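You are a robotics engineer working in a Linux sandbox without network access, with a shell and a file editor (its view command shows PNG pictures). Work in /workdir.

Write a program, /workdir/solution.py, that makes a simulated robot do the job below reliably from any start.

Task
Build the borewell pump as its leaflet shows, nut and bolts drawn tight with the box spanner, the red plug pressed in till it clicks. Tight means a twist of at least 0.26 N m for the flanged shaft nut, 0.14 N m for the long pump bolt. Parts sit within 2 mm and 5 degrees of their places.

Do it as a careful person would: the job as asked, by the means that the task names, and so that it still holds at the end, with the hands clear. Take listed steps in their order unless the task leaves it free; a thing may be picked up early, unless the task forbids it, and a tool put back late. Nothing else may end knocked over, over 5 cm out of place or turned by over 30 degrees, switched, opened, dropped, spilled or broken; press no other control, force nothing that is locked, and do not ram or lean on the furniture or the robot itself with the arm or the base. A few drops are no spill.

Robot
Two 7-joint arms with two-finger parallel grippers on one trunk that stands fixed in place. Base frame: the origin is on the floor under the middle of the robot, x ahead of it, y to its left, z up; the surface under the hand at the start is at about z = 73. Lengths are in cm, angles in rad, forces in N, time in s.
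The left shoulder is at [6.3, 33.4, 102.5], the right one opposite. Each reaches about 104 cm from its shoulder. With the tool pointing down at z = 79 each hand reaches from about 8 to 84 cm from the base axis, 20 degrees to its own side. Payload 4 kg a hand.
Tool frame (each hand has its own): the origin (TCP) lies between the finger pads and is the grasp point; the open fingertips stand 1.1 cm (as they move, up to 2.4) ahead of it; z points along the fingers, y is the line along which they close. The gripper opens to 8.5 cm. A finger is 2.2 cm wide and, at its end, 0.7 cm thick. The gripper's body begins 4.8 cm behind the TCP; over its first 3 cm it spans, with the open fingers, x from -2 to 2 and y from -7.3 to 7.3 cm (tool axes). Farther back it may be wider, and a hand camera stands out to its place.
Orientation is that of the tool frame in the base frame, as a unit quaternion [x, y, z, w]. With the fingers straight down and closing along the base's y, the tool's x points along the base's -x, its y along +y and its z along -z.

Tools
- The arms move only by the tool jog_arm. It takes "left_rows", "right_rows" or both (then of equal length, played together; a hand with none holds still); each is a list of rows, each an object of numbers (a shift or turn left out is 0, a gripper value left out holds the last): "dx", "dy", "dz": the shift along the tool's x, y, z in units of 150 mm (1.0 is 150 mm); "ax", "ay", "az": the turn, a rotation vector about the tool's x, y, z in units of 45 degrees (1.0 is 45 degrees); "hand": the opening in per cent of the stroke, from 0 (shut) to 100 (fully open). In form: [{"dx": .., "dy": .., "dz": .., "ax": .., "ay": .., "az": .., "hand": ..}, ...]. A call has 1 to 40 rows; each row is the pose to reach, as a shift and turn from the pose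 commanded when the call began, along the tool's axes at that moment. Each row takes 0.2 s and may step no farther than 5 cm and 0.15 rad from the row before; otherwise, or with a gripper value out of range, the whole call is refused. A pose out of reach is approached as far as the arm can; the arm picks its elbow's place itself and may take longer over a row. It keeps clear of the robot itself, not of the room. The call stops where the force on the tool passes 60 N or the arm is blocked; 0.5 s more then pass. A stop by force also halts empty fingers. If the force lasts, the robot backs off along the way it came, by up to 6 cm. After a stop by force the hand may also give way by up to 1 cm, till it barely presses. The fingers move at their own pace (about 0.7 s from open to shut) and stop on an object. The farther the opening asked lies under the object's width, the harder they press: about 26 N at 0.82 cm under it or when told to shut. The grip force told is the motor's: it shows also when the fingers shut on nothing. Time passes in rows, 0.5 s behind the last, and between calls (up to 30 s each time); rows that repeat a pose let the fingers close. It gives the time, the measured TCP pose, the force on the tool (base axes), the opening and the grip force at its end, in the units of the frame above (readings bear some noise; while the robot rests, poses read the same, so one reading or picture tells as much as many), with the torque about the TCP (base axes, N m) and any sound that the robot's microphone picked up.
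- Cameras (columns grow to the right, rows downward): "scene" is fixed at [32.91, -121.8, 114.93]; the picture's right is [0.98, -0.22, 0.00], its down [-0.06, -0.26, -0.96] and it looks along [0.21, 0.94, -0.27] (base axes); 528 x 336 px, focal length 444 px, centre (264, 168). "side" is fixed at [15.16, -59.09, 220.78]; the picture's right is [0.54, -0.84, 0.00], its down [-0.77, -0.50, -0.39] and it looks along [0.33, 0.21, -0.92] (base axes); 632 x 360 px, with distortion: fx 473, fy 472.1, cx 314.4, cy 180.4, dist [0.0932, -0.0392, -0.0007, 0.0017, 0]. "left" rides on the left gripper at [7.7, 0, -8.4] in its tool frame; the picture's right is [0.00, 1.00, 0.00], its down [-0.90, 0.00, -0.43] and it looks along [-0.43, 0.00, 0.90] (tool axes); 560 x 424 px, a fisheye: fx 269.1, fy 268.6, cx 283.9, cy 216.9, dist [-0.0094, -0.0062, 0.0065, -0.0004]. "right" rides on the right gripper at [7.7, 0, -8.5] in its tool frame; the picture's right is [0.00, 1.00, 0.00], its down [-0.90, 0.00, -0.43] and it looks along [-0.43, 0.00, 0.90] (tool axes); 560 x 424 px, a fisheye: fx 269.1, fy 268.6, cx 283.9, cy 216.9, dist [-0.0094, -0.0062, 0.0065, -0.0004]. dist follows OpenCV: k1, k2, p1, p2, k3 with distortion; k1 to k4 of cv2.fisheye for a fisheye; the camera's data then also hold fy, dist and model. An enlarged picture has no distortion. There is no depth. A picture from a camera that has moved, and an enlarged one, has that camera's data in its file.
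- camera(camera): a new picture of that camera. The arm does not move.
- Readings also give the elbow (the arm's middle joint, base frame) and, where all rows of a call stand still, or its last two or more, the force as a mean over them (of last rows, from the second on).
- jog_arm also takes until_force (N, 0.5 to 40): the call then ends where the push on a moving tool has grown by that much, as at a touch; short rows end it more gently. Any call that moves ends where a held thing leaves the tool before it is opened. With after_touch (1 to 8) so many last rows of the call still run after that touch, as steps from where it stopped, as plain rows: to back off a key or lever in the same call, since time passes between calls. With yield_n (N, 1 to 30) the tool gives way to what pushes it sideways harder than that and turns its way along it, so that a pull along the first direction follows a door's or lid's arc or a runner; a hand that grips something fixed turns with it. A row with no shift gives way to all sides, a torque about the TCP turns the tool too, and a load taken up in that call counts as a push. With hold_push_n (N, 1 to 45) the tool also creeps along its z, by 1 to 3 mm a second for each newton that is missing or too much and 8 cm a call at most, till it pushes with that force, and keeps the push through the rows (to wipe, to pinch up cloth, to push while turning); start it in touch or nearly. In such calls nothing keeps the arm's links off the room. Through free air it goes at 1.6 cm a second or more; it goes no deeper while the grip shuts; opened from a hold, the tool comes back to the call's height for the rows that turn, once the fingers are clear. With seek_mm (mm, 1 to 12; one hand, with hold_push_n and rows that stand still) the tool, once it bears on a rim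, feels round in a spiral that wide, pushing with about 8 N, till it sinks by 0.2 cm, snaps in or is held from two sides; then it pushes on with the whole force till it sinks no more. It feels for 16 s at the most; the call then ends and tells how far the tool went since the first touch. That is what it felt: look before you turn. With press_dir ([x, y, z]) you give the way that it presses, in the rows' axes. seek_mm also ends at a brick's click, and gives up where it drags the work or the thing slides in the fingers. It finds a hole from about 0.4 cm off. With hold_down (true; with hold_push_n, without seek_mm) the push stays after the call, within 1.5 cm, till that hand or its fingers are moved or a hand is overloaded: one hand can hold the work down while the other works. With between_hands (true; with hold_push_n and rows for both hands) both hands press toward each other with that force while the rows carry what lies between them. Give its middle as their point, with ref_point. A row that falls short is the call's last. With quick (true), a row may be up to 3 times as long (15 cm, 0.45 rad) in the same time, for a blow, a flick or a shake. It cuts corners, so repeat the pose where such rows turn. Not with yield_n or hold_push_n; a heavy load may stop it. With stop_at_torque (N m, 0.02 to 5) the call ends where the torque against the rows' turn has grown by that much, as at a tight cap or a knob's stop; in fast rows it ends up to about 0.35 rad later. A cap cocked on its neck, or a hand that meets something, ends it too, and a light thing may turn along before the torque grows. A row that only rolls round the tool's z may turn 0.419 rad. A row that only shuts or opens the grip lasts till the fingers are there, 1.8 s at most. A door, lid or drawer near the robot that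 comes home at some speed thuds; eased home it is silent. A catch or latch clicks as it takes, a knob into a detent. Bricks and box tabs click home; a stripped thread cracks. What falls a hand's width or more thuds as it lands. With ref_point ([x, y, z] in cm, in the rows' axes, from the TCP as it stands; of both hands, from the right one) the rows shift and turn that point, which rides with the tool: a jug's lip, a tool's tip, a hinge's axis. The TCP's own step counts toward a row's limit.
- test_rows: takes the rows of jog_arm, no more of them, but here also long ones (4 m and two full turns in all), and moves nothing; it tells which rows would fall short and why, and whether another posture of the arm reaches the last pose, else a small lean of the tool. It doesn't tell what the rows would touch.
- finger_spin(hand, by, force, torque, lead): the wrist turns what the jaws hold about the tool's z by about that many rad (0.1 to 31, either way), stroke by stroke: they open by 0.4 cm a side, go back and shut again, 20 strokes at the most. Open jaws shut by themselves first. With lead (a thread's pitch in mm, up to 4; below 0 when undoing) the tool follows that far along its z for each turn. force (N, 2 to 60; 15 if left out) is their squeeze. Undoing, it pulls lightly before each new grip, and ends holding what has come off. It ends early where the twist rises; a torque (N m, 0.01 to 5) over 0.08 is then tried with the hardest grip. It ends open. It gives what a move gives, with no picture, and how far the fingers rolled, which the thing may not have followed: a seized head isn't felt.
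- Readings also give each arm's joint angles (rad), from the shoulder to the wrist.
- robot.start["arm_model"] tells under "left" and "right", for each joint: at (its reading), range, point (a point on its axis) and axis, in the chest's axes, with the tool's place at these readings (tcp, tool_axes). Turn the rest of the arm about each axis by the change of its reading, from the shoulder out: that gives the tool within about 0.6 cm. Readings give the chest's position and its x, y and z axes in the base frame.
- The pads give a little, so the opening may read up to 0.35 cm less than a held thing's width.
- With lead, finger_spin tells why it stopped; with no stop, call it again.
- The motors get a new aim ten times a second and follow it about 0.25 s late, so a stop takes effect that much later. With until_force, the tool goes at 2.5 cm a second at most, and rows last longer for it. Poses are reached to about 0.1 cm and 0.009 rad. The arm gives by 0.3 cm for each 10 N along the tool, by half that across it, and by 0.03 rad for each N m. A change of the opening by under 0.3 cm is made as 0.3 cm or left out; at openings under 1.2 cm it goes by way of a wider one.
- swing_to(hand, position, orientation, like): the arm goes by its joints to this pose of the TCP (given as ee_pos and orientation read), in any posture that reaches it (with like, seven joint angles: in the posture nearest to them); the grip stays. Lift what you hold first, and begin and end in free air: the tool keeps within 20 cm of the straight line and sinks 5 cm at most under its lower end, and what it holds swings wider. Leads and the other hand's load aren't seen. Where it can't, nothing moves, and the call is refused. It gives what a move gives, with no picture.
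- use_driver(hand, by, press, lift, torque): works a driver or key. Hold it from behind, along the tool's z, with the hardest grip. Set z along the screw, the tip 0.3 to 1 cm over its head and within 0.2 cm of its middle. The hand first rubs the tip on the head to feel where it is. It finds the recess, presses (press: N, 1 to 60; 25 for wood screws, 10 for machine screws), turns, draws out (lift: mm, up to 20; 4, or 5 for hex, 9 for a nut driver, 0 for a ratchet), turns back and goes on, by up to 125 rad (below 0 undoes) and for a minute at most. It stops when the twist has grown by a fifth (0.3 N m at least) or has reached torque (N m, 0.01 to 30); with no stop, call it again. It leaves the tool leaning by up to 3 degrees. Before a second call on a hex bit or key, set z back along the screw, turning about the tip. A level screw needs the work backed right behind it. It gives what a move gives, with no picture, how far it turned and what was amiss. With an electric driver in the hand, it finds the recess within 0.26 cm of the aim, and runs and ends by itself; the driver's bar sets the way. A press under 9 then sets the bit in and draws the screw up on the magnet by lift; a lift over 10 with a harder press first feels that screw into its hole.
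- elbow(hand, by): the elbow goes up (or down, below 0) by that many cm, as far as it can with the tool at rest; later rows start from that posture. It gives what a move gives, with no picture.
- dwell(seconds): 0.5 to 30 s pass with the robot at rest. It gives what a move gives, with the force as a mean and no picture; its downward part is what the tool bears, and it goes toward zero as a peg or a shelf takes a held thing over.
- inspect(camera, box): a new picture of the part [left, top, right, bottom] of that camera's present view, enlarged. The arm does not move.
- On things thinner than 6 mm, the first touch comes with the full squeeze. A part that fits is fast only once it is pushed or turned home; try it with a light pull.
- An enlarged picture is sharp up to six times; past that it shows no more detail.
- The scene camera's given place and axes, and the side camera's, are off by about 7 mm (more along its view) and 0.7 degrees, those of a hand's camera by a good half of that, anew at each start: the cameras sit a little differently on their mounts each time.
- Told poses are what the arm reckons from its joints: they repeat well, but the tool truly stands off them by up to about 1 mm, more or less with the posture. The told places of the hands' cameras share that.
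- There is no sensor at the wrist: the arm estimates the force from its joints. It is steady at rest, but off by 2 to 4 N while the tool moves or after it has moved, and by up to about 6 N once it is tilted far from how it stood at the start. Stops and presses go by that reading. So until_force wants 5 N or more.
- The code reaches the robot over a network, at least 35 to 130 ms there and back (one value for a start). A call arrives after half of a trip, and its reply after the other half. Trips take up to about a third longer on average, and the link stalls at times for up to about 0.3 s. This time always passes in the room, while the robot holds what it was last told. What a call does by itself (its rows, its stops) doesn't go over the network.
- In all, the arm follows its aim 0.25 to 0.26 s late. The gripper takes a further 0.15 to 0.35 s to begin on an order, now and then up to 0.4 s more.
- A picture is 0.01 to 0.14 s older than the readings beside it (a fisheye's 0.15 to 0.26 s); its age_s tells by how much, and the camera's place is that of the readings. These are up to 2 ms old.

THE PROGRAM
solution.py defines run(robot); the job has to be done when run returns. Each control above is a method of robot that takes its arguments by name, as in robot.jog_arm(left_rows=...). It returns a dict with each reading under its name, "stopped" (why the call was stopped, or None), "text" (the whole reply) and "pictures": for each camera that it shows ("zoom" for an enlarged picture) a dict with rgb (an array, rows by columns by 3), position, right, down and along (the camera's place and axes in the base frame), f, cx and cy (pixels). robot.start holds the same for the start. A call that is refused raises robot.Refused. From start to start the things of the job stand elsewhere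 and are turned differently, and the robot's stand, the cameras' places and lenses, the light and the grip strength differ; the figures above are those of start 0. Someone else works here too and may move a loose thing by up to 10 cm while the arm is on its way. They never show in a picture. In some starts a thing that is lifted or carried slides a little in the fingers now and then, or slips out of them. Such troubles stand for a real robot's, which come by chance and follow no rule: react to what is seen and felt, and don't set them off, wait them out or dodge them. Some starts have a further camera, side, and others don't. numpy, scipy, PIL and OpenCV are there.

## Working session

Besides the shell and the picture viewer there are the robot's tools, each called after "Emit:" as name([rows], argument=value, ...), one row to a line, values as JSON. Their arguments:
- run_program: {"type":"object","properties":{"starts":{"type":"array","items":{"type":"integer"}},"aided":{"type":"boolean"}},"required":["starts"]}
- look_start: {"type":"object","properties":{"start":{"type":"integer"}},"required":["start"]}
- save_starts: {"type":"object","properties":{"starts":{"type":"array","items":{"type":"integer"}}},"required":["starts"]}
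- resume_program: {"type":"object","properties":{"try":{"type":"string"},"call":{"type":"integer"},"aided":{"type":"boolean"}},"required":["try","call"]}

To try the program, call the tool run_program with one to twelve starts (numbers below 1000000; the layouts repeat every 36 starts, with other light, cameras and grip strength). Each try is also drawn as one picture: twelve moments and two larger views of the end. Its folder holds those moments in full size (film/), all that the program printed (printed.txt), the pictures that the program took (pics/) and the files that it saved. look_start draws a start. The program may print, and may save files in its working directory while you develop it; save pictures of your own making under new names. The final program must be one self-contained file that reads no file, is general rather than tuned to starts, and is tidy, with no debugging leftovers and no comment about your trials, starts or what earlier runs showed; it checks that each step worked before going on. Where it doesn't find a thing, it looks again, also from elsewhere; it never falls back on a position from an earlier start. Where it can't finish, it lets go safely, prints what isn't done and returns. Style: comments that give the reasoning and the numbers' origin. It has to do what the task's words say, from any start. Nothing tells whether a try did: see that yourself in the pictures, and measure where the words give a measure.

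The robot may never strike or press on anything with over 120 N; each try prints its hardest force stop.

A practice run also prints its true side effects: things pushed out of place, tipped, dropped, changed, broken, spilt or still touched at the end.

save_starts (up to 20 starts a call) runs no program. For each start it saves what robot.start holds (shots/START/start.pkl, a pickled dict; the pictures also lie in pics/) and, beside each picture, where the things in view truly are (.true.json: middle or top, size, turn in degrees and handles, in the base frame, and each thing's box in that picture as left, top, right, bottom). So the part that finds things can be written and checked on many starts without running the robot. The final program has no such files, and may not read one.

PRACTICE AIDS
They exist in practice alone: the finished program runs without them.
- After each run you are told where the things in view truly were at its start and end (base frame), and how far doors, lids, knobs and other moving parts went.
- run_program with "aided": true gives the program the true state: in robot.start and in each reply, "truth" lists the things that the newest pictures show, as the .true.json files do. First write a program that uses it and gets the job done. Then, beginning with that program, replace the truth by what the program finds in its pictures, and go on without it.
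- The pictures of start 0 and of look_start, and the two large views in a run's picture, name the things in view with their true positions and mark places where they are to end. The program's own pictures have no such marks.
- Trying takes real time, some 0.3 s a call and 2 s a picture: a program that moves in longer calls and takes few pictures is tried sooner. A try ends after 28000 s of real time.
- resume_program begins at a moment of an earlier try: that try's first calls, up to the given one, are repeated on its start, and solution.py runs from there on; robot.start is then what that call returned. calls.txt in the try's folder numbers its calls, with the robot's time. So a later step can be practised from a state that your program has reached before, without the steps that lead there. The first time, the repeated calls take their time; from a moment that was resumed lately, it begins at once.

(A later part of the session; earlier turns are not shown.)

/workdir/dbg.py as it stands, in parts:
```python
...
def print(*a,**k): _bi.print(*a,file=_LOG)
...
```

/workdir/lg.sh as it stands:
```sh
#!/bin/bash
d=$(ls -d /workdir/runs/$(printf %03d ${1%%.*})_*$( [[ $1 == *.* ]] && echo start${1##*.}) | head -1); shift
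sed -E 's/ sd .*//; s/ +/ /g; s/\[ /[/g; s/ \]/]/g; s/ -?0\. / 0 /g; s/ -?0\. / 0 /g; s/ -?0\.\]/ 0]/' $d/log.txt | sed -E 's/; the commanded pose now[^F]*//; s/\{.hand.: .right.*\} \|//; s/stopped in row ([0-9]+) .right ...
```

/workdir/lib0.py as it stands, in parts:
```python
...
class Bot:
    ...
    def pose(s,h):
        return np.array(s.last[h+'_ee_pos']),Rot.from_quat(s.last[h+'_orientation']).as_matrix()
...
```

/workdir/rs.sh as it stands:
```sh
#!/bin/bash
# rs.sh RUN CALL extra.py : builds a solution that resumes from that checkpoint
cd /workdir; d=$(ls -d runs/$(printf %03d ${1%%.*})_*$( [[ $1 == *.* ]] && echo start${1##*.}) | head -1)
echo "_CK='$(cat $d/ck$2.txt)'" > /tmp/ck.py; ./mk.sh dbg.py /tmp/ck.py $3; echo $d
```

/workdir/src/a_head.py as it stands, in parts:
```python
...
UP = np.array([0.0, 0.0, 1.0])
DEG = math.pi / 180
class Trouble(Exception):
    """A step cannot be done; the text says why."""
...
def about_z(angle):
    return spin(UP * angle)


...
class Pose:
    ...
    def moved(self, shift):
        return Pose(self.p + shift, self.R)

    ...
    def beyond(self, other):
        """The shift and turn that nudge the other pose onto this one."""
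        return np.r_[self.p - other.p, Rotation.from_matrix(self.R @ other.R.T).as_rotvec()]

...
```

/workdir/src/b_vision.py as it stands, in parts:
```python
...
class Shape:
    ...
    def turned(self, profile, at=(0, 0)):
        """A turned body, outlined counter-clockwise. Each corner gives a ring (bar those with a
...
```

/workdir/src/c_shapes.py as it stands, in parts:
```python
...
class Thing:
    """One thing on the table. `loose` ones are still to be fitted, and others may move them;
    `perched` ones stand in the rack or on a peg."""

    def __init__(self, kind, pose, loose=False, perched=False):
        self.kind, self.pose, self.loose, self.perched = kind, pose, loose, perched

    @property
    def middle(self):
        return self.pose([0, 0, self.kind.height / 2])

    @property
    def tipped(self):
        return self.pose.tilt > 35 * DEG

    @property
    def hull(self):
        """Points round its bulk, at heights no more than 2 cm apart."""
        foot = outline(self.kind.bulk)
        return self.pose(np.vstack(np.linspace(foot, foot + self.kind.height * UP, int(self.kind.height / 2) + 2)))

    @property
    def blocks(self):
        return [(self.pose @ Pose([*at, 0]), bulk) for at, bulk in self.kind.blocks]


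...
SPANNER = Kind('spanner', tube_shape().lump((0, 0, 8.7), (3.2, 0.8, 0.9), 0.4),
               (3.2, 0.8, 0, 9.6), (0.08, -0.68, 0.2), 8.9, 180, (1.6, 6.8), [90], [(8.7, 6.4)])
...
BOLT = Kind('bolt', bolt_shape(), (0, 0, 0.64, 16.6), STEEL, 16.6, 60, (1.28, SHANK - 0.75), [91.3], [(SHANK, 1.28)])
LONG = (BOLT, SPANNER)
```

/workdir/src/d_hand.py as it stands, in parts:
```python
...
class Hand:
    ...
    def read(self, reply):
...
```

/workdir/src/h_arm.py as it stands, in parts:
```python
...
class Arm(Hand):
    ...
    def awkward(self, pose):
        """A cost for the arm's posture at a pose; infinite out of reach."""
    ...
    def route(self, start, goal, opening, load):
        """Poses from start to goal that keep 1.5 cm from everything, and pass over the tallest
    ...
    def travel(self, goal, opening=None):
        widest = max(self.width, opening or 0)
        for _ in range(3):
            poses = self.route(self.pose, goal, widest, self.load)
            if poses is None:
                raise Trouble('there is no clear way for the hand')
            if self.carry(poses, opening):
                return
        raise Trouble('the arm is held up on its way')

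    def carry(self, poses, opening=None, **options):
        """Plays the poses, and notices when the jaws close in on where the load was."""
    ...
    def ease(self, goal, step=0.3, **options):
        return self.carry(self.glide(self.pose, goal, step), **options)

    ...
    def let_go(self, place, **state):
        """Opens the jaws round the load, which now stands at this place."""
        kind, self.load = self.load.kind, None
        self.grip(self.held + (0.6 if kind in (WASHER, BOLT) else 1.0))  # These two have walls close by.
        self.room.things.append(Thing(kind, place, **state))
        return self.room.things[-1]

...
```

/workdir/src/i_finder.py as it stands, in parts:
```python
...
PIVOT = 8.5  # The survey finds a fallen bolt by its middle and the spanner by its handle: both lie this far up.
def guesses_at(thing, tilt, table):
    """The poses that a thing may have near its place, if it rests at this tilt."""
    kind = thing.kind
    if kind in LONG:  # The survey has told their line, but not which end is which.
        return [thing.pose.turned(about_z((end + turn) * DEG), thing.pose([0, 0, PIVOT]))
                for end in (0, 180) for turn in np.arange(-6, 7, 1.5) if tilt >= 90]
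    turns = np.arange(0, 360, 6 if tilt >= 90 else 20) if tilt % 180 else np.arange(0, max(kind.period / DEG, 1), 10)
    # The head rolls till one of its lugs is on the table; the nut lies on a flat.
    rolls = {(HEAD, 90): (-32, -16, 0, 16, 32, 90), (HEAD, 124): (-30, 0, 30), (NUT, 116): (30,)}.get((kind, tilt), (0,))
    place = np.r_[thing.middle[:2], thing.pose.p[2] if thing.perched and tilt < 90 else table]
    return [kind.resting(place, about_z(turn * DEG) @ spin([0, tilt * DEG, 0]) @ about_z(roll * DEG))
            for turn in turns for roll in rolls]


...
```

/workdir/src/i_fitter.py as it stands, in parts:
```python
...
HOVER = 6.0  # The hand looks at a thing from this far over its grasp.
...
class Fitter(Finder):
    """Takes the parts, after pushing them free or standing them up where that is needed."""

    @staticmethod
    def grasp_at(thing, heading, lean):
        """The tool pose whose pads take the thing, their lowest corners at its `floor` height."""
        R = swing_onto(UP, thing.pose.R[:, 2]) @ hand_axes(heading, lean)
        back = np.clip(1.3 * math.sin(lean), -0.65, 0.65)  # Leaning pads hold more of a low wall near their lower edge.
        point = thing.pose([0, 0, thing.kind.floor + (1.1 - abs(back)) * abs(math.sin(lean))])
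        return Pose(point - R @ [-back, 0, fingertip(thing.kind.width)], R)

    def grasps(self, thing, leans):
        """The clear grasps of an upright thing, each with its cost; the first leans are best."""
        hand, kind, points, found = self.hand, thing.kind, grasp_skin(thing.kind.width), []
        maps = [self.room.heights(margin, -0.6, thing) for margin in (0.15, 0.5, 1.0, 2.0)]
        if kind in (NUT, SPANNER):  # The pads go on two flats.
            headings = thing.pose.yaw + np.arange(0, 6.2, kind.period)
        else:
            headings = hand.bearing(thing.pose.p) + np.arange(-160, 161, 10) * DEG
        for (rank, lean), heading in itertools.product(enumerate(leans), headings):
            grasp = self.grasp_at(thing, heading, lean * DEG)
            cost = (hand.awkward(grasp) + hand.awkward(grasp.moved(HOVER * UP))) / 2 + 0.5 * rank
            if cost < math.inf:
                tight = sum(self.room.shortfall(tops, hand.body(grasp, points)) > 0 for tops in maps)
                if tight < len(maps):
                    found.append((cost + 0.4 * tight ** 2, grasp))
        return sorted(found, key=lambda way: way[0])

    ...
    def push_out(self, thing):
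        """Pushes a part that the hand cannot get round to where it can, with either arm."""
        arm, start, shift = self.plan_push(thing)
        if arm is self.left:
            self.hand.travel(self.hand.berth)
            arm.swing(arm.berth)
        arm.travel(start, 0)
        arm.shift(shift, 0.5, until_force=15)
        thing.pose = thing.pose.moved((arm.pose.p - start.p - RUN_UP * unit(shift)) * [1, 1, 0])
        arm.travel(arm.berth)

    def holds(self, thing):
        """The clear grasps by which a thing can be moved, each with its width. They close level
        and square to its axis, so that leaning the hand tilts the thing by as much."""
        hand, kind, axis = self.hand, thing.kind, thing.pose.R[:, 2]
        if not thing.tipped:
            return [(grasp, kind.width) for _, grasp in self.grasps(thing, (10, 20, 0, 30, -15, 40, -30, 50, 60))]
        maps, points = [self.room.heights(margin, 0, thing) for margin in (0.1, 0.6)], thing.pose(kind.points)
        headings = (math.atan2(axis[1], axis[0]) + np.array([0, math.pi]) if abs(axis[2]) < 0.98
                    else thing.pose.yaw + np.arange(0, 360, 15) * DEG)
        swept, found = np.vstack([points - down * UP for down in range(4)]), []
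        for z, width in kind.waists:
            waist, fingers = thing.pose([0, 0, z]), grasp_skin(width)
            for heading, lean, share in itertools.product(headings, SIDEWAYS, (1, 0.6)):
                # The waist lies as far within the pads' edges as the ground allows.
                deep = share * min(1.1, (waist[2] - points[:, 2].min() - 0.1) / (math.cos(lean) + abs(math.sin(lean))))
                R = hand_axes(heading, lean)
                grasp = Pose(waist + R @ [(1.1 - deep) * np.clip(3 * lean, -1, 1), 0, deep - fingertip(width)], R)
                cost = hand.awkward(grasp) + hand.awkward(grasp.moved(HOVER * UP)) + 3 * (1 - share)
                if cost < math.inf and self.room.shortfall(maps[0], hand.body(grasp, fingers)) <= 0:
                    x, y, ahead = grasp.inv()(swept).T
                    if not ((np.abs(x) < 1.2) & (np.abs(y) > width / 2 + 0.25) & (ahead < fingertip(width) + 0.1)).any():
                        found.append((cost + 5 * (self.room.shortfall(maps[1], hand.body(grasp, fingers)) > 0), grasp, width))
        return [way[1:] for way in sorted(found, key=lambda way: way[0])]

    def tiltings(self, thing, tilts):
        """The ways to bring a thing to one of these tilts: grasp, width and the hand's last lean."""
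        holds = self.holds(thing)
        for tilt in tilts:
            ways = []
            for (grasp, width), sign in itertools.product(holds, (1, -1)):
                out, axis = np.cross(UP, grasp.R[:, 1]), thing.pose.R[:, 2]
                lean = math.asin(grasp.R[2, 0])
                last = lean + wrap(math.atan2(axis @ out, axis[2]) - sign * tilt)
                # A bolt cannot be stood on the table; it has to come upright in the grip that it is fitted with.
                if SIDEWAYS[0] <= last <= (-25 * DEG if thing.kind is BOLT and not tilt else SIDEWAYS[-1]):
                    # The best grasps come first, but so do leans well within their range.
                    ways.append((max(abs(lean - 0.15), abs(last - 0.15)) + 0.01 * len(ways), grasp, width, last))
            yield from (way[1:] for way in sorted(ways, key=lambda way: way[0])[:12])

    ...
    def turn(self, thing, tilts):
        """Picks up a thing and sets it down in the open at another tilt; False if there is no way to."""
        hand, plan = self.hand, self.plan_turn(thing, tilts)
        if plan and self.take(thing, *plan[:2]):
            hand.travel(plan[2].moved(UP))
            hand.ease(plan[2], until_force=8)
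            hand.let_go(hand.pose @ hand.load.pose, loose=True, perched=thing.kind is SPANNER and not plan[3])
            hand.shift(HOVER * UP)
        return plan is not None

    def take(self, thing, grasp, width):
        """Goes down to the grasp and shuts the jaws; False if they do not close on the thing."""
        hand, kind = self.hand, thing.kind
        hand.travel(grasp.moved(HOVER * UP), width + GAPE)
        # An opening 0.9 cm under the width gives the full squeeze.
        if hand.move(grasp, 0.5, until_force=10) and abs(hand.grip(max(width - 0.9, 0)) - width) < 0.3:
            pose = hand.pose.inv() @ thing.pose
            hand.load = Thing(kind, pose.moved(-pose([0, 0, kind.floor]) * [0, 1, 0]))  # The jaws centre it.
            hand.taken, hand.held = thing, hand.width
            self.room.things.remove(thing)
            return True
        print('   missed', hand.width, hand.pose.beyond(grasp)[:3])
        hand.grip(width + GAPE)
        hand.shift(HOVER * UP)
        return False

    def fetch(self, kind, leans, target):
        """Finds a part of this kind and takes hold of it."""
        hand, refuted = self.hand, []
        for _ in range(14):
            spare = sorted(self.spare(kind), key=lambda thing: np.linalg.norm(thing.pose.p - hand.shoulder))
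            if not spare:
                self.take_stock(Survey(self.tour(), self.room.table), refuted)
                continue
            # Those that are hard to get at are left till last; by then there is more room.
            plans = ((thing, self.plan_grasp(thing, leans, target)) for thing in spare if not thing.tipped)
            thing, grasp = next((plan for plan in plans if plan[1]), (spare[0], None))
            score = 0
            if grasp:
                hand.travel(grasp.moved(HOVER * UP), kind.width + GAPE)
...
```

```bash
cd /workdir && cat src/j_build.py dbg.py ex4.py ex8.py
```

```text
# ---------------------------------------------------------------- the steps of the leaflet

LEANS = (30, 35, 40, 45, 50)  # Leaning so, the hand's body passes the shaft while a part goes down it.
# A part that has landed on a rim is tried again so far aside: along the line of sight, then across it.
ASIDE = ((0, 0, 0), (0, 0, 0), (0.12, 0, 0), (-0.12, 0, 0), (0, 0.12, 0), (0, -0.12, 0))


class Builder(Fitter):
    """Puts the pump together."""

    def __init__(self, robot):
        super().__init__(robot)
        self.pump = base_shape()  # Grows with each part that is fitted.
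        self.top = STUD
        self.parts = {}  # The part last fitted of each kind.
        self.bolts = {}
        self.tip_error = 0.0

    def start(self):
        self.left.move(Pose(self.left.shoulder + [36, 9, 10], self.left.pose.R), 4)
        self.hand.swing(self.hand.station(0, 50, 42))

    def check(self, kind, place):
        """Measures a part on the pump from a slant, where its height shows as a shift."""
        hand = self.hand
        heading = hand.bearing(place.p) + EASY
        middle = place([0, 0, kind.face])
        hand.travel(hand.aimed(middle + 17 * UP - 10 * level(heading), heading, 30 * DEG))
        view = hand.look(middle, max(kind.bulk[:2]) + max(kind.radius, 2.5) + 1.5)
        view.screen = kind.shape, place
        pump = locate(view, self.pump, [self.base], 0.3, leeway(0.1, 0)).pose
        place = place.moved(pump.p - self.base.p)
        view.screen = self.pump, pump
        fit = locate(view, kind.shape, [place.moved(high * UP) for high in (0.8, 0, 0.4)], 0.1,
                     leeway([0.05, 0.05, 0.2], [1.5, 1.5, 3 if kind.period else 0]), 3)
        return fit

    def insert(self, kind, place, leans, mark=None, drop=0.1, force=10):
        """Fetches a part and lowers it to `drop` over its place. `mark` is the shape and pose
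        that it is aimed by; gives the place as the camera has it."""
        hand = self.hand
        above = Pose([*place.p[:2], self.base.p[2] + self.top + 0.8], place.R)
        period = 0 if kind in (NUT, BOLT) else kind.period
        shape, pose = mark or (self.pump, self.base)
        if hand.load is None:
            self.fetch(kind, leans, above)
        for attempt, aside in enumerate(ASIDE):
            seen = self.sight(hand.delivery(hand.load.pose, above, period), shape, pose) @ pose.inv() @ place
            if mark is None and attempt != 1:
                # The casing parts have play on each other; going only part way with them keeps the stack straight.
                seen = seen.moved(0.4 * (place.p - seen.p) * [1, 1, 0])
            goal = seen.moved(drop * UP + about_z(hand.heading(hand.pose)) @ aside)
            if hand.lower(hand.upright(goal, period), force) < 0.25:
                return seen
        raise Trouble(f'the {kind.name} does not go down')

    def fitted(self, thing):
        seat = thing.pose.p[2] - self.base.p[2]
        self.wanted.remove(thing.kind)
        self.pump.stacked(thing.kind.shape, seat)
        self.top = max(self.top, seat + thing.kind.height)
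        self.parts[thing.kind] = thing

    def stack(self, kind, seat, drop=0.1):
        """Fits a part whose underside belongs `seat` over the table; it is let go `drop` above that."""
        hand, place = self.hand, self.base @ Pose([0, 0, seat])
        self.insert(kind, place, LEANS, drop=drop)
        if kind is IMPELLER:  # It has 5 degrees of play on the shaft, and the nut will drag it clockwise.
            hand.ease(hand.pose.turned(about_z(2.5 * DEG), (hand.pose @ hand.load.pose).p))
        thing = hand.let_go(place)
        self.check(kind, place)
        self.fitted(thing)

    def run_down(self):
        """Turns what the jaws hold down its thread, of 1 mm pitch, till it is snug."""
        hand = self.hand
        for _ in range(6):
            hand.read(self.robot.finger_spin(hand=hand.side, by=31, lead=1.0, torque=0.05))
            hand.pose = hand.measured
            print('   z', hand.pose.p)
            if hand.said('twist'):
                return
            if hand.said('nothing'):
                break
        raise Trouble('the thread does not take')

    def start_nut(self):
        place = self.base @ Pose([0, 0, 13.8])
        self.insert(NUT, place, (0,), (SLEEVE.shape, self.parts[SLEEVE].pose), drop=0.6, force=8)
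        self.run_down()
        self.hand.load = None
        self.room.things.append(Thing(NUT, place))
        self.fitted(self.room.things[-1])

    def start_bolt(self, side):
        hand, lug = self.hand, self.parts[HEAD].pose @ Pose([0, side * LUG, 0])
        place = lug @ Pose([0, 0, 2.6 - SHANK])
        seen = self.insert(BOLT, place, (-20, -25, -30, -35, -40), (EYE, lug), drop=0.95, force=8)
        bolt = hand.let_go(Pose(seen.p + 0.65 * UP, about_z((hand.pose @ hand.load.pose).yaw)))
        hand.shift(3 * UP)
        for _ in range(2):
            grasp = min((Pose(bolt.pose([0, 0, SHANK + 0.2 + fingertip(1.0)]), hand_axes(bolt.pose.yaw + k * BOLT.period, 0))
                         for k in range(6)), key=hand.awkward)
            hand.move(grasp.moved(2 * UP))
            self.examine(bolt)
        hand.move(grasp, 0.3, until_force=8)
        self.run_down()
        bolt.pose = place
        self.bolts[side] = bolt

    def take_spanner(self):
        if self.hand.load is None:
            self.fetch(SPANNER, (-20, -25, -30), self.base @ Pose([0, 0, self.top + 0.8]))

    def put_spanner_back(self):
        """Its hole leaves 1 mm of play and has no chamfer. So the tube is tilted, its low edge is
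        dipped in and drawn against the wall, and then it is righted."""
        hand = self.hand
        self.take_spanner()
        home = self.rack @ Pose([0, -4.6, 0.4])
        for _ in range(5):
            seen = self.sight(hand.delivery(hand.load.pose, home.moved(4.8 * UP), math.pi), HOLSTER, home)
            goal = hand.upright(seen, math.pi)
            out = level(hand.heading(goal))
            way = [goal.moved(z * UP).turned(spin(np.cross(UP, out) * tilt * DEG), seen.p + z * UP).moved(x * out)
                   for x, z, tilt in ((-0.15, 4.7, 10), (-0.15, 4.0, 10), (0.12, 3.95, 10), (0.05, 3.6, 10), (0, 3.2, 0))]
            hand.ease(way[0], 1.0)
            hand.carry([pose for a, b in zip(way, way[1:]) for pose in hand.glide(a, b, 0.15, 0.03)], until_force=14)
            if hand.lower(goal.moved(0.15 * UP)) < 0.3:
                hand.let_go(home, loose=True, perched=True)
                return
        raise Trouble('the spanner does not go back into the rack')

    def engage(self, thing):
        """Sets the spanner's socket on a hexagon head; False if it rides on top of it."""
        hand, kind = self.hand, thing.kind
        flats = Pose([0, 0, 0], about_z(30 * DEG))  # The socket's flats face along the handle.
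        for _ in range(2):  # The first look may call for a turn of the hand; then it looks again.
            above = Pose([*thing.pose.p[:2], self.base.p[2] + self.top + 0.7], thing.pose.R) @ flats
            seen = self.sight(hand.delivery(hand.load.pose, above, kind.period), kind.shape, thing.pose, range(-30, 30, 10))
            turn, thing.pose = wrap(seen.yaw - thing.pose.yaw, kind.period), Pose(thing.pose.p, seen.R)
            if abs(turn) < 8 * DEG:
                break
        # The tip's place is least sure along the line of sight; earlier touches tell how far it is off.
        ray = hand.pose.R @ (hand.load.pose.p - hand.mount.p)
        seen = seen.moved(-self.tip_error * ray / ray[2])
        start = hand.upright(seen.moved((kind.height + 0.2) * UP) @ flats, kind.period)
        hand.lower(start)
        # Rocked to and fro under a light push, it slides down its chamfer from 2 mm off.
        hand.carry([start.turned(about_z(8 * DEG * math.sin(i * math.pi / 4)), seen.p) for i in range(21)],
                   hold_push_n=7, press_dir=(-UP @ start.R).tolist())
        sunk = start.p[2] - hand.pose.p[2] - 0.2 - 0.12  # The arm gives 1.2 mm under that push.
        print('   sunk %.2f' % sunk)
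        depth = (0.76 if kind is NUT else 0.66) * (sunk > 0.33)  # The hexagon's height over the flange.
        self.tip_error = np.clip(self.tip_error + 0.8 * (sunk - depth), -0.4, 0.4)
        hand.ease(hand.pose.moved(0.25 * UP))
        return sunk > 0.33

    def wrench(self, torque):
        """One stroke of the spanner, in short steps; True once the twist is there. The torque
        reading is off by up to 0.2 N m, so the twist also has to pry the jaws apart a little,
        which takes about 0.45 N m."""
        hand = self.hand
        start, axis, idle, width = hand.pose, (hand.pose @ hand.load.pose).p, hand.torque[2], hand.width
        turn, tight = 0, False
        while not tight and turn < 95 and hand.bend(start.turned(about_z(-(turn + 7) * DEG), axis)):
            turn += 7
            hand.ease(start.turned(about_z(-turn * DEG), axis))
            twist, spread = hand.torque[2] - idle, hand.width - width
            print('    turn', turn, 'twist %.2f (%.2f) spread %.2f' % (twist, hand.torque[2], spread))
            tight = (twist > torque and spread > 0.04) or (twist > torque / 2 and spread > 0.25)
        # Turned back into the middle of its 13 degrees of play, the socket comes off freely.
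        hand.ease(start.turned(about_z(-(turn - (11 if tight else 8)) * DEG), axis))
        return tight

    def tighten(self, thing, torque):
        self.take_spanner()
        for _ in range(10):
            tight = self.engage(thing) and self.wrench(torque)
            self.hand.ease(self.hand.pose.moved(1.2 * UP))
            if tight:
                return
        raise Trouble(f'the {thing.kind.name} does not come tight')

    def set_plug(self):
        head = self.parts[HEAD]
        place = head.pose @ Pose([0, 0, 3.7])
        self.insert(PLUG, place, LEANS, (HEAD.shape, head.pose), drop=0.2)
        self.parts[PLUG] = self.hand.let_go(place)
        self.check(PLUG, place)

    def press_plug(self):
        hand, place = self.hand, self.parts[PLUG].pose
        finger = Pose(place([0, 0, PLUG.height + fingertip(0) + 1.0]), hand_axes(hand.bearing(place.p) + EASY, 0))
        hand.travel(finger, 0)
        for force in (15, 32):
            hand.move(finger.moved(-2.5 * UP), 0.1, until_force=force)
            clicked = hand.said('snap') or hand.said('click')
            print('   press', force, hand.measured.p[2] - finger.p[2] + 1, hand.force)
            hand.move(finger, 0.5)
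            if clicked:
                self.check(PLUG, place)
                return
        raise Trouble('the plug does not click')

    def steps(self):
        """The leaflet's steps. Seats are heights over the table, summed from the parts' outlines."""
        steps = [('look round', self.set_up), ('thrust washer', lambda: self.stack(WASHER, 4.2, 1.4))]
        for i in range(4):
            steps += [(f'impeller {i + 1}', lambda i=i: self.stack(IMPELLER, 4.6 + 2 * i, 0.35)),
                      (f'bowl {i + 1}', lambda i=i: self.stack(BOWL, 4.5 + 2 * i))]
        return steps + [
            ('sleeve', lambda: self.stack(SLEEVE, 12.6, 0.3)),
            ('shaft nut', self.start_nut),
            ('tighten the nut', lambda: self.tighten(self.parts[NUT], 0.65)),
            ('spanner back after the nut', self.put_spanner_back),
            ('valve body', lambda: self.stack(VALVE, 12.5)),
            ('poppet', lambda: self.stack(POPPET, 15.2)),
            ('discharge head', lambda: self.stack(HEAD, 15.9)),
            ('first bolt', lambda: self.start_bolt(1)),
            ('second bolt', lambda: self.start_bolt(-1)),
            ('tighten the first bolt', lambda: self.tighten(self.bolts[1], 0.45)),
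            ('tighten the second bolt', lambda: self.tighten(self.bolts[-1], 0.45)),
            ('spanner back after the bolts', self.put_spanner_back),
            ('plug', self.set_plug),
            ('press the plug', self.press_plug)]

    def build(self, steps):
        while steps:
            for attempt in range(5):
                try:
                    steps[0][1]()
                    break
                except Slipped:
                    print('SLIP', self.hand.taken.kind.name, self.hand.pose.p - self.hand.taken.pose.p)
                    self.hand.look()
                    self.dropped.add(self.hand.taken.kind)
                    if attempt == 4:
                        raise
            mark(self, steps.pop(0)[0])
        self.hand.travel(self.hand.berth, STROKE)


# ======================= development only
import pickle as _pk, time as _time, io as _io, base64 as _b64, zlib as _zl, sys as _sys, traceback as _tb
np.set_printoptions(precision=3, suppress=True, linewidth=200, legacy='1.25')
import builtins as _bi
_LOG=open('log.txt','w',buffering=1)
say=_bi.print
def print(*a,**k): _bi.print(*a,file=_LOG)
_N={'call':0,'pic':0,'t':0}
def dump(view,name):
    d={k:v for k,v in view.__dict__.items() if k not in('soft','fields','screen')}
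    for k in ('told','cam','tool'): d[k]=None if d[k] is None else (d[k].p,d[k].R)
    _pk.dump(d,open(name+'.pkl','wb'))
class _Spy:
    def __init__(s,r): s._r=r; s.start=r.start; s.Refused=r.Refused
    def __getattr__(s,n):
        f=getattr(s._r,n)
        def g(**k):
            _N['call']+=1; rep=f(**k); _N['t']=rep.get('time_s',_N['t'])
            if n in('finger_spin','use_driver') or rep.get('stopped') or 'stopped in row' in rep['text'] or 'seek_mm' in k or any(w in rep['text'] for w in('heard',)):
                print('  #%d t%.0f %s'%(_N['call'],_N['t'],n),{a:b for a,b in k.items() if 'rows' not in a},'|',' '.join(l for l in rep['text'].split('\n') if not l.startswith(('left_','right_','chest','time_s','right joints','left joints'))),'F',rep.get('right_force'),'T',rep.get('right_wrist_torque'),'w',rep.get('right_gripper_width'))
            return rep
        return g
_KINDS={k:v for k,v in list(globals().items()) if isinstance(v,Kind)}
def _name(shape): return next((k for k,v in _KINDS.items() if v.shape is shape),'SPANNER' if shape is TUBE else 'HOLE' if shape is HOLSTER else 'EYE' if shape is EYE else 'pump')
_look=Hand.look
def _look2(s,*a,**k):
    v=_look(s,*a,**k); v.n=_N['call']; dump(v,'v%04d'%v.n); return v
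Hand.look=_look2
_locate=locate
def locate(view,shape,guesses,*a,**k):
    f=_locate(view,shape,guesses,*a,**k); g=guesses[len(guesses)//2]; who=_sys._getframe(1).f_code.co_name
    if who not in('calibrate','measure_load','attitude'): _show(view,shape,f,g,who)
    return f
_refine=refine
def refine(views,shape,*a,**k):
    f=_refine(views,shape,*a,**k); fr=_sys._getframe(1)
    if fr.f_code.co_name=='measure_load':
        me=fr.f_locals['self']
        for v in views: _show(v,shape,f,me.hand.pose@me.hand.load.pose,'held' if v is views[0] else None)
    return f
_attitude=attitude
def attitude(views,thing,table):
    f=_attitude(views,thing,table); _pk.dump((thing.kind.name,thing.pose.p,thing.pose.R,thing.perched,table,[v.n for v in views]),open('s%04d.pkl'%views[0].n,'wb'))
    for v in views: _show(v,thing.kind.shape,f,thing.pose,None)
    print('  #%d,%d study %s %.2f tilt %.0f'%(views[0].n,views[1].n,thing.kind.name,f.score,f.pose.tilt/DEG),'mid',f.pose([0,0,thing.kind.height/2]).round(2),'low %.2f'%(f.pose(thing.kind.points)[:,2].min()-table))
    return f
def _show(view,shape,f,g,who):
    if 1:
        d=f.pose.beyond(g)/np.repeat([1,DEG],3)
        if who: print('  #%d %s %s %.2f'%(view.n,who,_name(shape),f.score),'d',d.round(2),'sd',None if f.cov is None else (np.sqrt(np.diag(f.cov))/np.repeat([1,DEG],3)).round(2))
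        _pk.dump((_name(shape),f.pose.p,f.pose.R,g.p,g.R),open('f%04d_%s.pkl'%(view.n,_name(shape)),'wb'))
        if not hasattr(view,'im'): view.im=view.rgb.copy()
        for u,v in view.project(f.pose(view.edge_points(shape,f.pose)[0])):
            cv2.circle(view.im,(int(u*8),int(v*8)),6,(0,255,0) if _name(shape)!='pump' else (0,255,255),-1,cv2.LINE_AA,3)
        cv2.imwrite('o%04d.jpg'%view.n,view.im[...,::-1])
_CL={k:v for k,v in list(globals().items()) if isinstance(v,type) and k in('Pose','Thing','Shape','Room','Hand','Arm','View','Fitter','Builder')}
def _enc(x):
    if isinstance(x,Kind): return ('K',next(k for k,v in _KINDS.items() if v is x))
    if type(x).__name__ in _CL: return ('O',type(x).__name__,{k:_enc(v) for k,v in x.__dict__.items() if k not in('robot','reply','rgb','soft','fields') and not(k=='room' and isinstance(x,Hand))})
    if isinstance(x,list): return [_enc(v) for v in x]
    if isinstance(x,set): return ('S',[_enc(v) for v in x])
    if isinstance(x,dict): return ('D',[(_enc(k),_enc(v)) for k,v in x.items()])
    return ('V',x)
def _dec(x):
    if isinstance(x,list): return [_dec(v) for v in x]
    if x[0]=='K': return _KINDS[x[1]]
    if x[0]=='V': return x[1]
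    if x[0]=='S': return {_dec(v) for v in x[1]}
    if x[0]=='D': return {_dec(k):_dec(v) for k,v in x[1]}
    c=_CL.get('Builder' if x[1]=='Fitter' and 'Builder' in _CL else x[1]); o=c.__new__(c); o.__dict__.update({k:_dec(v) for k,v in x[2].items()}); return o
def mark(f,name):
    print('== %s at call %d t %.0f'%(name,_N['call'],_N['t']))
    open('ck%d.txt'%_N['call'],'w').write(_b64.b64encode(_zl.compress(_pk.dumps((_N['call'],_enc(f))))).decode())
def restore(robot,text,call=None):
    _N['call'],e=_pk.loads(_zl.decompress(_b64.b64decode(text))); _N['call']=call or _N['call']; f=_dec(e); f.robot=f.hand.robot=f.left.robot=robot; f.hand.room=f.left.room=f.room
    g=Builder.__new__(Builder)
    old=f.hand.pose; f.hand.read(robot.dwell(seconds=0.5)); f.hand.pose=f.hand.measured; print('resumed, off by',f.hand.pose.beyond(old)); return f
def guarded(fn):
    def run(robot):
        try: fn(_Spy(robot))
        except Exception as e:
            print(_tb.format_exc()); say('EXC',repr(e)[:200])
    return run

@guarded
def run(robot):
    f=Builder(robot); f.start(); f.build(f.steps()); say('DONE')

@guarded
def run(robot):
    f=restore(robot,_CK); f.hand.load=None; f.dropped=set(f.wanted)
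    f.take_stock(Survey(f.tour(),f.room.table))
    f.build(f.steps()[1:]); say('DONE')
```

```bash
cd /workdir && python3 - <<'E'
import re
def sub(path, a, b, n=1):
    s=open(path).read(); assert s.count(a)>=1, (path,a); open(path,'w').write(s.replace(a,b,n))
sub('src/i_finder.py', '''    if kind in LONG:  # The survey has told their line, but not which end is which.
        return [thing.pose.turned(about_z((end + turn) * DEG), thing.pose([0, 0, PIVOT]))
                for end in (0, 180) for turn in np.arange(-6, 7, 1.5) if tilt >= 90]
''', '''    if kind in LONG:  # The survey tells a bolt's line well, though not which end is which.
        turns = np.arange(-6, 7, 1.5) if kind is BOLT else np.arange(0, 180, 4)
        return [thing.pose.turned(about_z((end + turn) * DEG), thing.pose([0, 0, PIVOT]))
                for end in (0, 180) for turn in turns if tilt >= 90]
''')
sub('src/i_fitter.py', '''        hand, refuted = self.hand, []
        for _ in range(14):
            spare = sorted(self.spare(kind), key=lambda thing: np.linalg.norm(thing.pose.p - hand.shoulder))
''', '''        hand, refuted, self.missed = self.hand, [], []
        for _ in range(14):
            spare = sorted(self.spare(kind), key=lambda thing: np.linalg.norm(thing.pose.p - hand.shoulder))
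            spare = [thing for thing in spare if thing.begun] or spare
''')
sub('src/c_shapes.py', '''    `perched` ones stand in the rack or on a peg."""

    def __init__(self, kind, pose, loose=False, perched=False):
        self.kind, self.pose, self.loose, self.perched = kind, pose, loose, perched
''', '''    `perched` ones stand in the rack or on a peg; `begun` ones have been handled already."""
    begun = False

    def __init__(self, kind, pose, loose=False, perched=False):
        self.kind, self.pose, self.loose, self.perched = kind, pose, loose, perched
''')
sub('src/i_fitter.py', '''            hand.let_go(hand.pose @ hand.load.pose, loose=True, perched=thing.kind is SPANNER and not plan[3])
''', '''            hand.let_go(hand.pose @ hand.load.pose, loose=True, perched=thing.kind is SPANNER and not plan[3]).begun = True
''')
sub('src/i_fitter.py', '''        arm.travel(arm.berth)
''', '''        thing.begun = True
        arm.travel(arm.berth)
''')
sub('src/i_fitter.py', '''        print('   missed', hand.width, hand.pose.beyond(grasp)[:3])
''', '''        print('   missed', hand.width, hand.pose.beyond(grasp)[:3])
        self.missed.append(grasp)
''')
sub('src/i_fitter.py', '''    def grasps(self, thing, leans):
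''', '''    def failed(self, grasp):
        """A cost for a grasp that is much like one that has missed."""
        return 6 * sum(np.linalg.norm(grasp.beyond(other) / np.repeat([2, 25 * DEG], 3)) < 1 for other in self.missed)

    def grasps(self, thing, leans):
''')
sub('src/i_fitter.py', '''found.append((cost + 0.4 * tight ** 2, grasp))''', '''found.append((cost + 0.4 * tight ** 2 + self.failed(grasp), grasp))''')
sub('src/i_fitter.py', '''                cost = hand.awkward(grasp) + hand.awkward(grasp.moved(HOVER * UP)) + 3 * (1 - share)
''', '''                cost = hand.awkward(grasp) + hand.awkward(grasp.moved(HOVER * UP)) + 3 * (1 - share) + self.failed(grasp)
''')
sub('src/i_fitter.py', '''ways.append((max(abs(lean - 0.15), abs(last - 0.15)) + 0.01 * len(ways), grasp, width, last))''',
 '''cost = max(abs(lean - 0.15), abs(last - 0.15)) + 0.01 * len(ways) + self.failed(grasp)
                    ways.append((cost, grasp, width, last))''')
sub('src/i_fitter.py', '''    """Takes the parts, after pushing them free or standing them up where that is needed."""
''', '''    """Takes the parts, after pushing them free or standing them up where that is needed."""
    missed = ()  # The grasps that have missed the part now wanted.
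''')
sub('src/h_arm.py', '''        for _ in range(3):
            poses = self.route(self.pose, goal, widest, self.load)
            if poses is None:
                raise Trouble('there is no clear way for the hand')
            if self.carry(poses, opening):
                return
''', '''        for _ in range(2):
            poses = self.route(self.pose, goal, widest, self.load)
            if poses is None:
                raise Trouble('there is no clear way for the hand')
            if self.carry(poses, opening):
                return
            self.ease(self.pose.moved(4 * UP), 1.0)
''')
E
./rs.sh 47 315 ex8.py
```

```text
1867 solution.py
runs/047_start3
```

Emit:
resume_program(try="047_start3", call=315)

```text
start 3: the program ran to its end; ended at 2982 s after 734 calls; force stops 0; side effects: none; picture: runs/050_start3/film.png
truly, at the start (base frame, cm): fibre thrust washer middle [63.7, -8.8, 74.7], turned -90.0 degrees; black stage impeller middle [39.5, -33.9, 74.0], turned -161.0 degrees; cream diffuser bowl middle [33.8, -52.5, 74.2], turned 55.0 degrees; black stage impeller middle [45.3, 8.7, 74.0], turned -5.0 degrees; cream diffuser bowl middle [62.9, -46.7, 74.2], turned -102.0 degrees; black stage impeller middle [48.0, -25.2, 74.0], turned -23.0 degrees; cream diffuser bowl middle [42.9, -42.7, 74.2], turned -33.0 degrees; black stage impeller middle [53.3, -5.1, 74.0], turned 174.0 degrees; cream diffuser bowl middle [47.1, -65.3, 74.2], turned -49.0 degrees; bronze shaft sleeve middle [52.2, -15.2, 73.6], turned -99.0 degrees; grey valve body middle [70.0, -35.0, 74.9], turned -175.0 degrees; blue valve poppet middle [70.8, -24.1, 74.3], turned -152.0 degrees; brass discharge head middle [62.3, -72.6, 75.1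], turned -27.0 degrees; flanged shaft nut middle [63.7, -13.5, 74.7], turned -90.0 degrees; long pump bolt middle [71.8, -0.5, 81.7], turned -90.0 degrees; long pump bolt middle [72.2, -4.6, 81.7], turned -90.0 degrees
truly, at the end (base frame, cm): fibre thrust washer middle [57.5, -30.0, 77.4], turned -113.0 degrees; black stage impeller middle [57.5, -30.0, 78.6], turned -29.0 degrees; cream diffuser bowl middle [57.5, -30.0, 80.8], turned -161.0 degrees; black stage impeller middle [57.5, -30.0, 82.6], turned -88.0 degrees; cream diffuser bowl middle [57.5, -30.0, 84.8], turned -87.0 degrees; black stage impeller middle [57.5, -30.0, 84.6], turned 92.0 degrees; cream diffuser bowl middle [57.5, -30.0, 78.8], turned -13.0 degrees; black stage impeller middle [57.5, -30.0, 80.6], turned 151.0 degrees; cream diffuser bowl middle [57.5, -30.0, 82.8], turned -10.0 degrees; bronze shaft sleeve middle [57.5, -30.0, 86.2], turned -174.0 degrees; grey valve body middle [34.9, 0.8, 74.9], turned -100.0 degrees; blue valve poppet middle [52.3, 4.8, 74.2], turned -162.0 degrees; brass discharge head middle [58.9, -60.6, 75.9], turned -34.0 degrees; flanged shaft nut middle [57.5, -30.0, 87.9], turned -86.0 degrees; long pump bolt middle [71.8, -0.5, 81.7], turned -90.0 degrees; long pump bolt middle [49.3, -19.9, 73.5], turned 1.0 degrees
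EXC Trouble('the nut could not be found and taken')
```

```bash
cd /workdir && W=200 ./lg.sh 50 . 400 | awk '/== sleeve/{p=1} p' | head -150
```

```text
== sleeve at call 636 t 1863
 study nut 2:0.50:142 2:0.47:123 178:0.51:102 178:0.50:99 17:0.29:-8
 #639,642 study nut 0.50 tilt 2 mid [48.96 -10.55 73.37] low -0.16
 push left nut [48.978 -10.55 73.037] 20 7 [-0.208 -0.655 -0.726] [0.814 0.296 -0.5] False 10
 plan nut cost 0.2 lean 1 turn 48
 #650 examine NUT 0.43 d [-0.44 -0.17 0.09 -0.63 -0.09 8.71]
 study nut 1:0.44:100 1:0.44:98 178:0.34:18 179:0.33:16 11:0.29:-7
 #653,656 study nut 0.44 tilt 1 mid [55.08 -8.45 73.43] low -0.10
 plan nut cost 0.4 lean 0 turn 35
 #662 held NUT 0.59 d [0.07 0.1 0.25 -5.77 0.18 3.88]
 #662 sight SLEEVE 0.60 d [0.02 0.04 -0.08 0 0 0]
 short 0.32 [-3.6 -0.2 2.9]
 #665 t1986 jog_arm {} | stops so far: 9, the hardest at 71 N STOP r4 the held thing left the tool; the commanded pose is now the measured one F [-0.4, -0.4, -3.2] T [0.15, -0.13, -0.01] w 0.0
SLIP nut [1.823 -23.009 18.86]
 plan nut cost 0.4 lean 0 turn 35
 #670 examine NUT 0.05 d [0.97 0.98 -0.07 0.43 -0.25 19.85]
 study nut 178:0.17:-50 177:0.16:-51 115:0.14:-62 115:0.16:-71 115:0.16:-74
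 #673,676 study nut 0.17 tilt 178 mid [57.73 -6.02 72.67] low -0.86
 stock [('valv', 34.8, 1.0), ('head', 58.8, -61.0), ('popp', 52.6, 4.8), ('plug', 51.2, -50.4), ('nut', 63.8, -5.2), ('bolt~', 49.4, -20.0), ('span~', 60.0, -17.8)]
 study nut 178:0.23:-34 178:0.22:-37 120:0.21:-45 121:0.21:-47 118:0.21:-50
 #700,703 study nut 0.23 tilt 178 mid [63.33 -5.07 72.89] low -0.64
 stock [('valv', 35.0, 1.0), ('head', 59.0, -60.8), ('popp', 52.6, 4.8), ('plug', 51.0, -50.6), ('nut', 64.0, -16.8), ('bolt~', 49.4, -20.0), ('span~', 60.0, -17.8)]
 study nut 179:0.20:-49 177:0.19:-54 118:0.18:-61 23:0.20:-65 118:0.18:-67
 #727,730 study nut 0.20 tilt 179 mid [63.43 -16.6 72.55] low -0.96
 stock [('valv', 34.6, 1.2), ('head', 59.2, -60.6), ('popp', 52.4, 4.8), ('plug', 51.0, -50.6), ('nut', 49.4, -27.4), ('bolt~', 49.4, -19.0), ('span~', 59.8, -17.8)]
 study nut 115:0.27:-16 117:0.19:-61 178:0.17:-62 178:0.17:-64 117:0.17:-66
 #754,757 study nut 0.27 tilt 115 mid [49.5 -26.56 72.37] low -1.33
 stock [('valv', 34.8, 1.0), ('head', 58.8, -60.8), ('popp', 52.6, 4.8), ('plug', 51.2, -50.4), ('nut', 49.2, -15.4), ('bolt~', 49.4, -20.2), ('span~', 59.8, -17.8)]
 study nut 119:0.27:-15 115:0.19:-56 180:0.16:-63 177:0.15:-68 18:0.17:-90
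 #781,784 study nut 0.27 tilt 119 mid [49.28 -12.95 73.47] low -0.22
 stock [('valv', 35.0, 0.8), ('head', 59.0, -60.8), ('popp', 52.6, 4.8), ('plug', 51.0, -50.6), ('nut', 72.4, 2.8), ('bolt~', 49.4, -20.0), ('span~', 59.5, -17.8)]
 study nut 121:0.21:-46 117:0.21:-48 179:0.16:-65 19:0.19:-67 21:0.19:-68
 #808,811 study nut 0.21 tilt 121 mid [71.55 2.72 72.84] low -0.86
 stock [('valv', 34.6, 1.2), ('head', 59.2, -60.6), ('popp', 52.4, 4.8), ('plug', 51.0, -50.6), ('nut', 72.0, -15.6), ('bolt~', 49.4, -20.0), ('span~', 59.8, -17.8)]
 study nut 118:0.24:-34 118:0.23:-36 178:0.20:-47 180:0.20:-47 119:0.21:-54
 #835,838 study nut 0.24 tilt 118 mid [71.92 -16.34 72.58] low -1.11
 stock [('valv', 34.8, 1.0), ('head', 58.8, -61.0), ('popp', 52.4, 4.8), ('plug', 51.2, -50.4), ('nut', 49.4, -20.6), ('bolt~', 49.2, -20.0), ('span~', 59.8, -17.8)]
 study nut 117:0.20:-56 116:0.14:-82 111:0.13:-88 117:0.13:-89 178:0.11:-91
 #862,865 study nut 0.20 tilt 117 mid [49.14 -19.14 72.98] low -0.70
 stock [('valv', 35.0, 0.8), ('head', 59.0, -60.8), ('popp', 52.6, 4.8), ('plug', 51.0, -50.6), ('nut~', 56.0, 29.2), ('bolt~', 49.2, -20.0), ('span~', 59.5, -17.8)]
 study nut 111:0.18:-68 116:0.15:-77 117:0.14:-80 179:0.09:-97 120:0.11:-99
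 #889,892 study nut 0.18 tilt 111 mid [58.8 29.09 72.57] low -1.18
 stock [('valv', 34.6, 1.2), ('head', 59.2, -60.6), ('popp', 52.4, 4.8), ('plug', 51.0, -50.6), ('nut', 49.4, -23.2), ('bolt~', 49.4, -20.0), ('span~', 60.0, -17.8)]
 study nut 117:0.20:-42 178:0.18:-53 177:0.18:-55 116:0.19:-57 120:0.19:-58
 #916,919 study nut 0.20 tilt 117 mid [49.11 -26.36 75.1] low 1.42
 stock [('valv', 34.8, 1.0), ('head', 58.8, -60.8), ('popp', 52.4, 4.8), ('plug', 51.2, -50.4), ('nut~', 49.2, -13.2), ('bolt~', 49.4, -20.2), ('span~', 59.8, -17.8)]
 study nut 119:0.26:-24 113:0.19:-59 178:0.17:-65 180:0.16:-68 117:0.17:-69
 #943,946 study nut 0.26 tilt 119 mid [48.83 -12.65 74.19] low 0.50
 stock [('valv', 35.0, 0.8), ('head', 59.0, -60.6), ('popp', 52.6, 4.8), ('plug', 51.0, -50.6), ('nut~', 52.0, 29.4), ('bolt~', 49.2, -20.0), ('span~', 59.5, -17.8)]
 study nut 117:0.10:-109 179:0.06:-114 179:0.06:-114 116:0.06:-126 116:0.05:-129
 #970,973 study nut 0.10 tilt 117 mid [53.22 29.9 75.45] low 1.76
 stock [('valv', 34.6, 1.2), ('head', 59.2, -60.6), ('popp', 52.4, 4.8), ('plug', 51.0, -50.4), ('nut~', 38.6, 29.0), ('bolt~', 49.4, -20.0), ('span~', 59.8, -17.8)]
 study nut 117:0.15:-83 180:0.12:-90 116:0.12:-93 115:0.12:-94 116:0.12:-94
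 #998,1001 study nut 0.15 tilt 117 mid [38.48 29.09 72.5] low -1.18
 stock [('valv', 34.8, 1.0), ('head', 58.8, -61.0), ('popp', 52.4, 4.8), ('plug', 51.2, -50.4), ('nut~', 34.8, 28.8), ('bolt~', 49.2, -20.0), ('span~', 59.8, -17.8)]
 study nut 115:0.15:-75 178:0.09:-105 179:0.08:-106 116:0.07:-116 115:0.07:-118
 #1025,1028 study nut 0.15 tilt 115 mid [37.8 28.67 74.67] low 0.96
 stock [('valv', 35.0, 0.8), ('head', 59.0, -60.8), ('popp', 52.6, 4.8), ('plug', 51.0, -50.6), ('nut~', 59.6, 29.2), ('bolt~', 49.2, -20.0), ('span~', 59.5, -17.8)]
Traceback (most recent call last):
 File "solution.py", line 1857, in run
 try: fn(_Spy(robot))
 ~~^^^^^^^^^^^^^
 File "solution.py", line 1867, in run
 f.build(f.steps()[1:]); say('DONE')
 ~~~~~~~^^^^^^^^^^^^^^^
 File "solution.py", line 1766, in build
 steps[0][1]()
 ~~~~~~~~~~~^^
 File "solution.py", line 1623, in start_nut
 self.insert(NUT, place, (0,), (SLEEVE.shape, self.parts[SLEEVE].pose), drop=0.6, force=8)
 ~~~~~~~~~~~^^^^^^^^^^^^^^^^^^^^^^^^^^^^^^^^^^^^^^^^^^^^^^^^^^^^^^^^^^^^^^^^^^^^^^^^^^^^^^
 File "solution.py", line 1580, in insert
 self.fetch(kind, leans, above)
 ~~~~~~~~~~^^^^^^^^^^^^^^^^^^^^
 File "solution.py", line 1491, in fetch
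 raise Trouble(f'the {kind.name} could not be found and taken')
<run_path>.Trouble: the nut could not be found and taken
```

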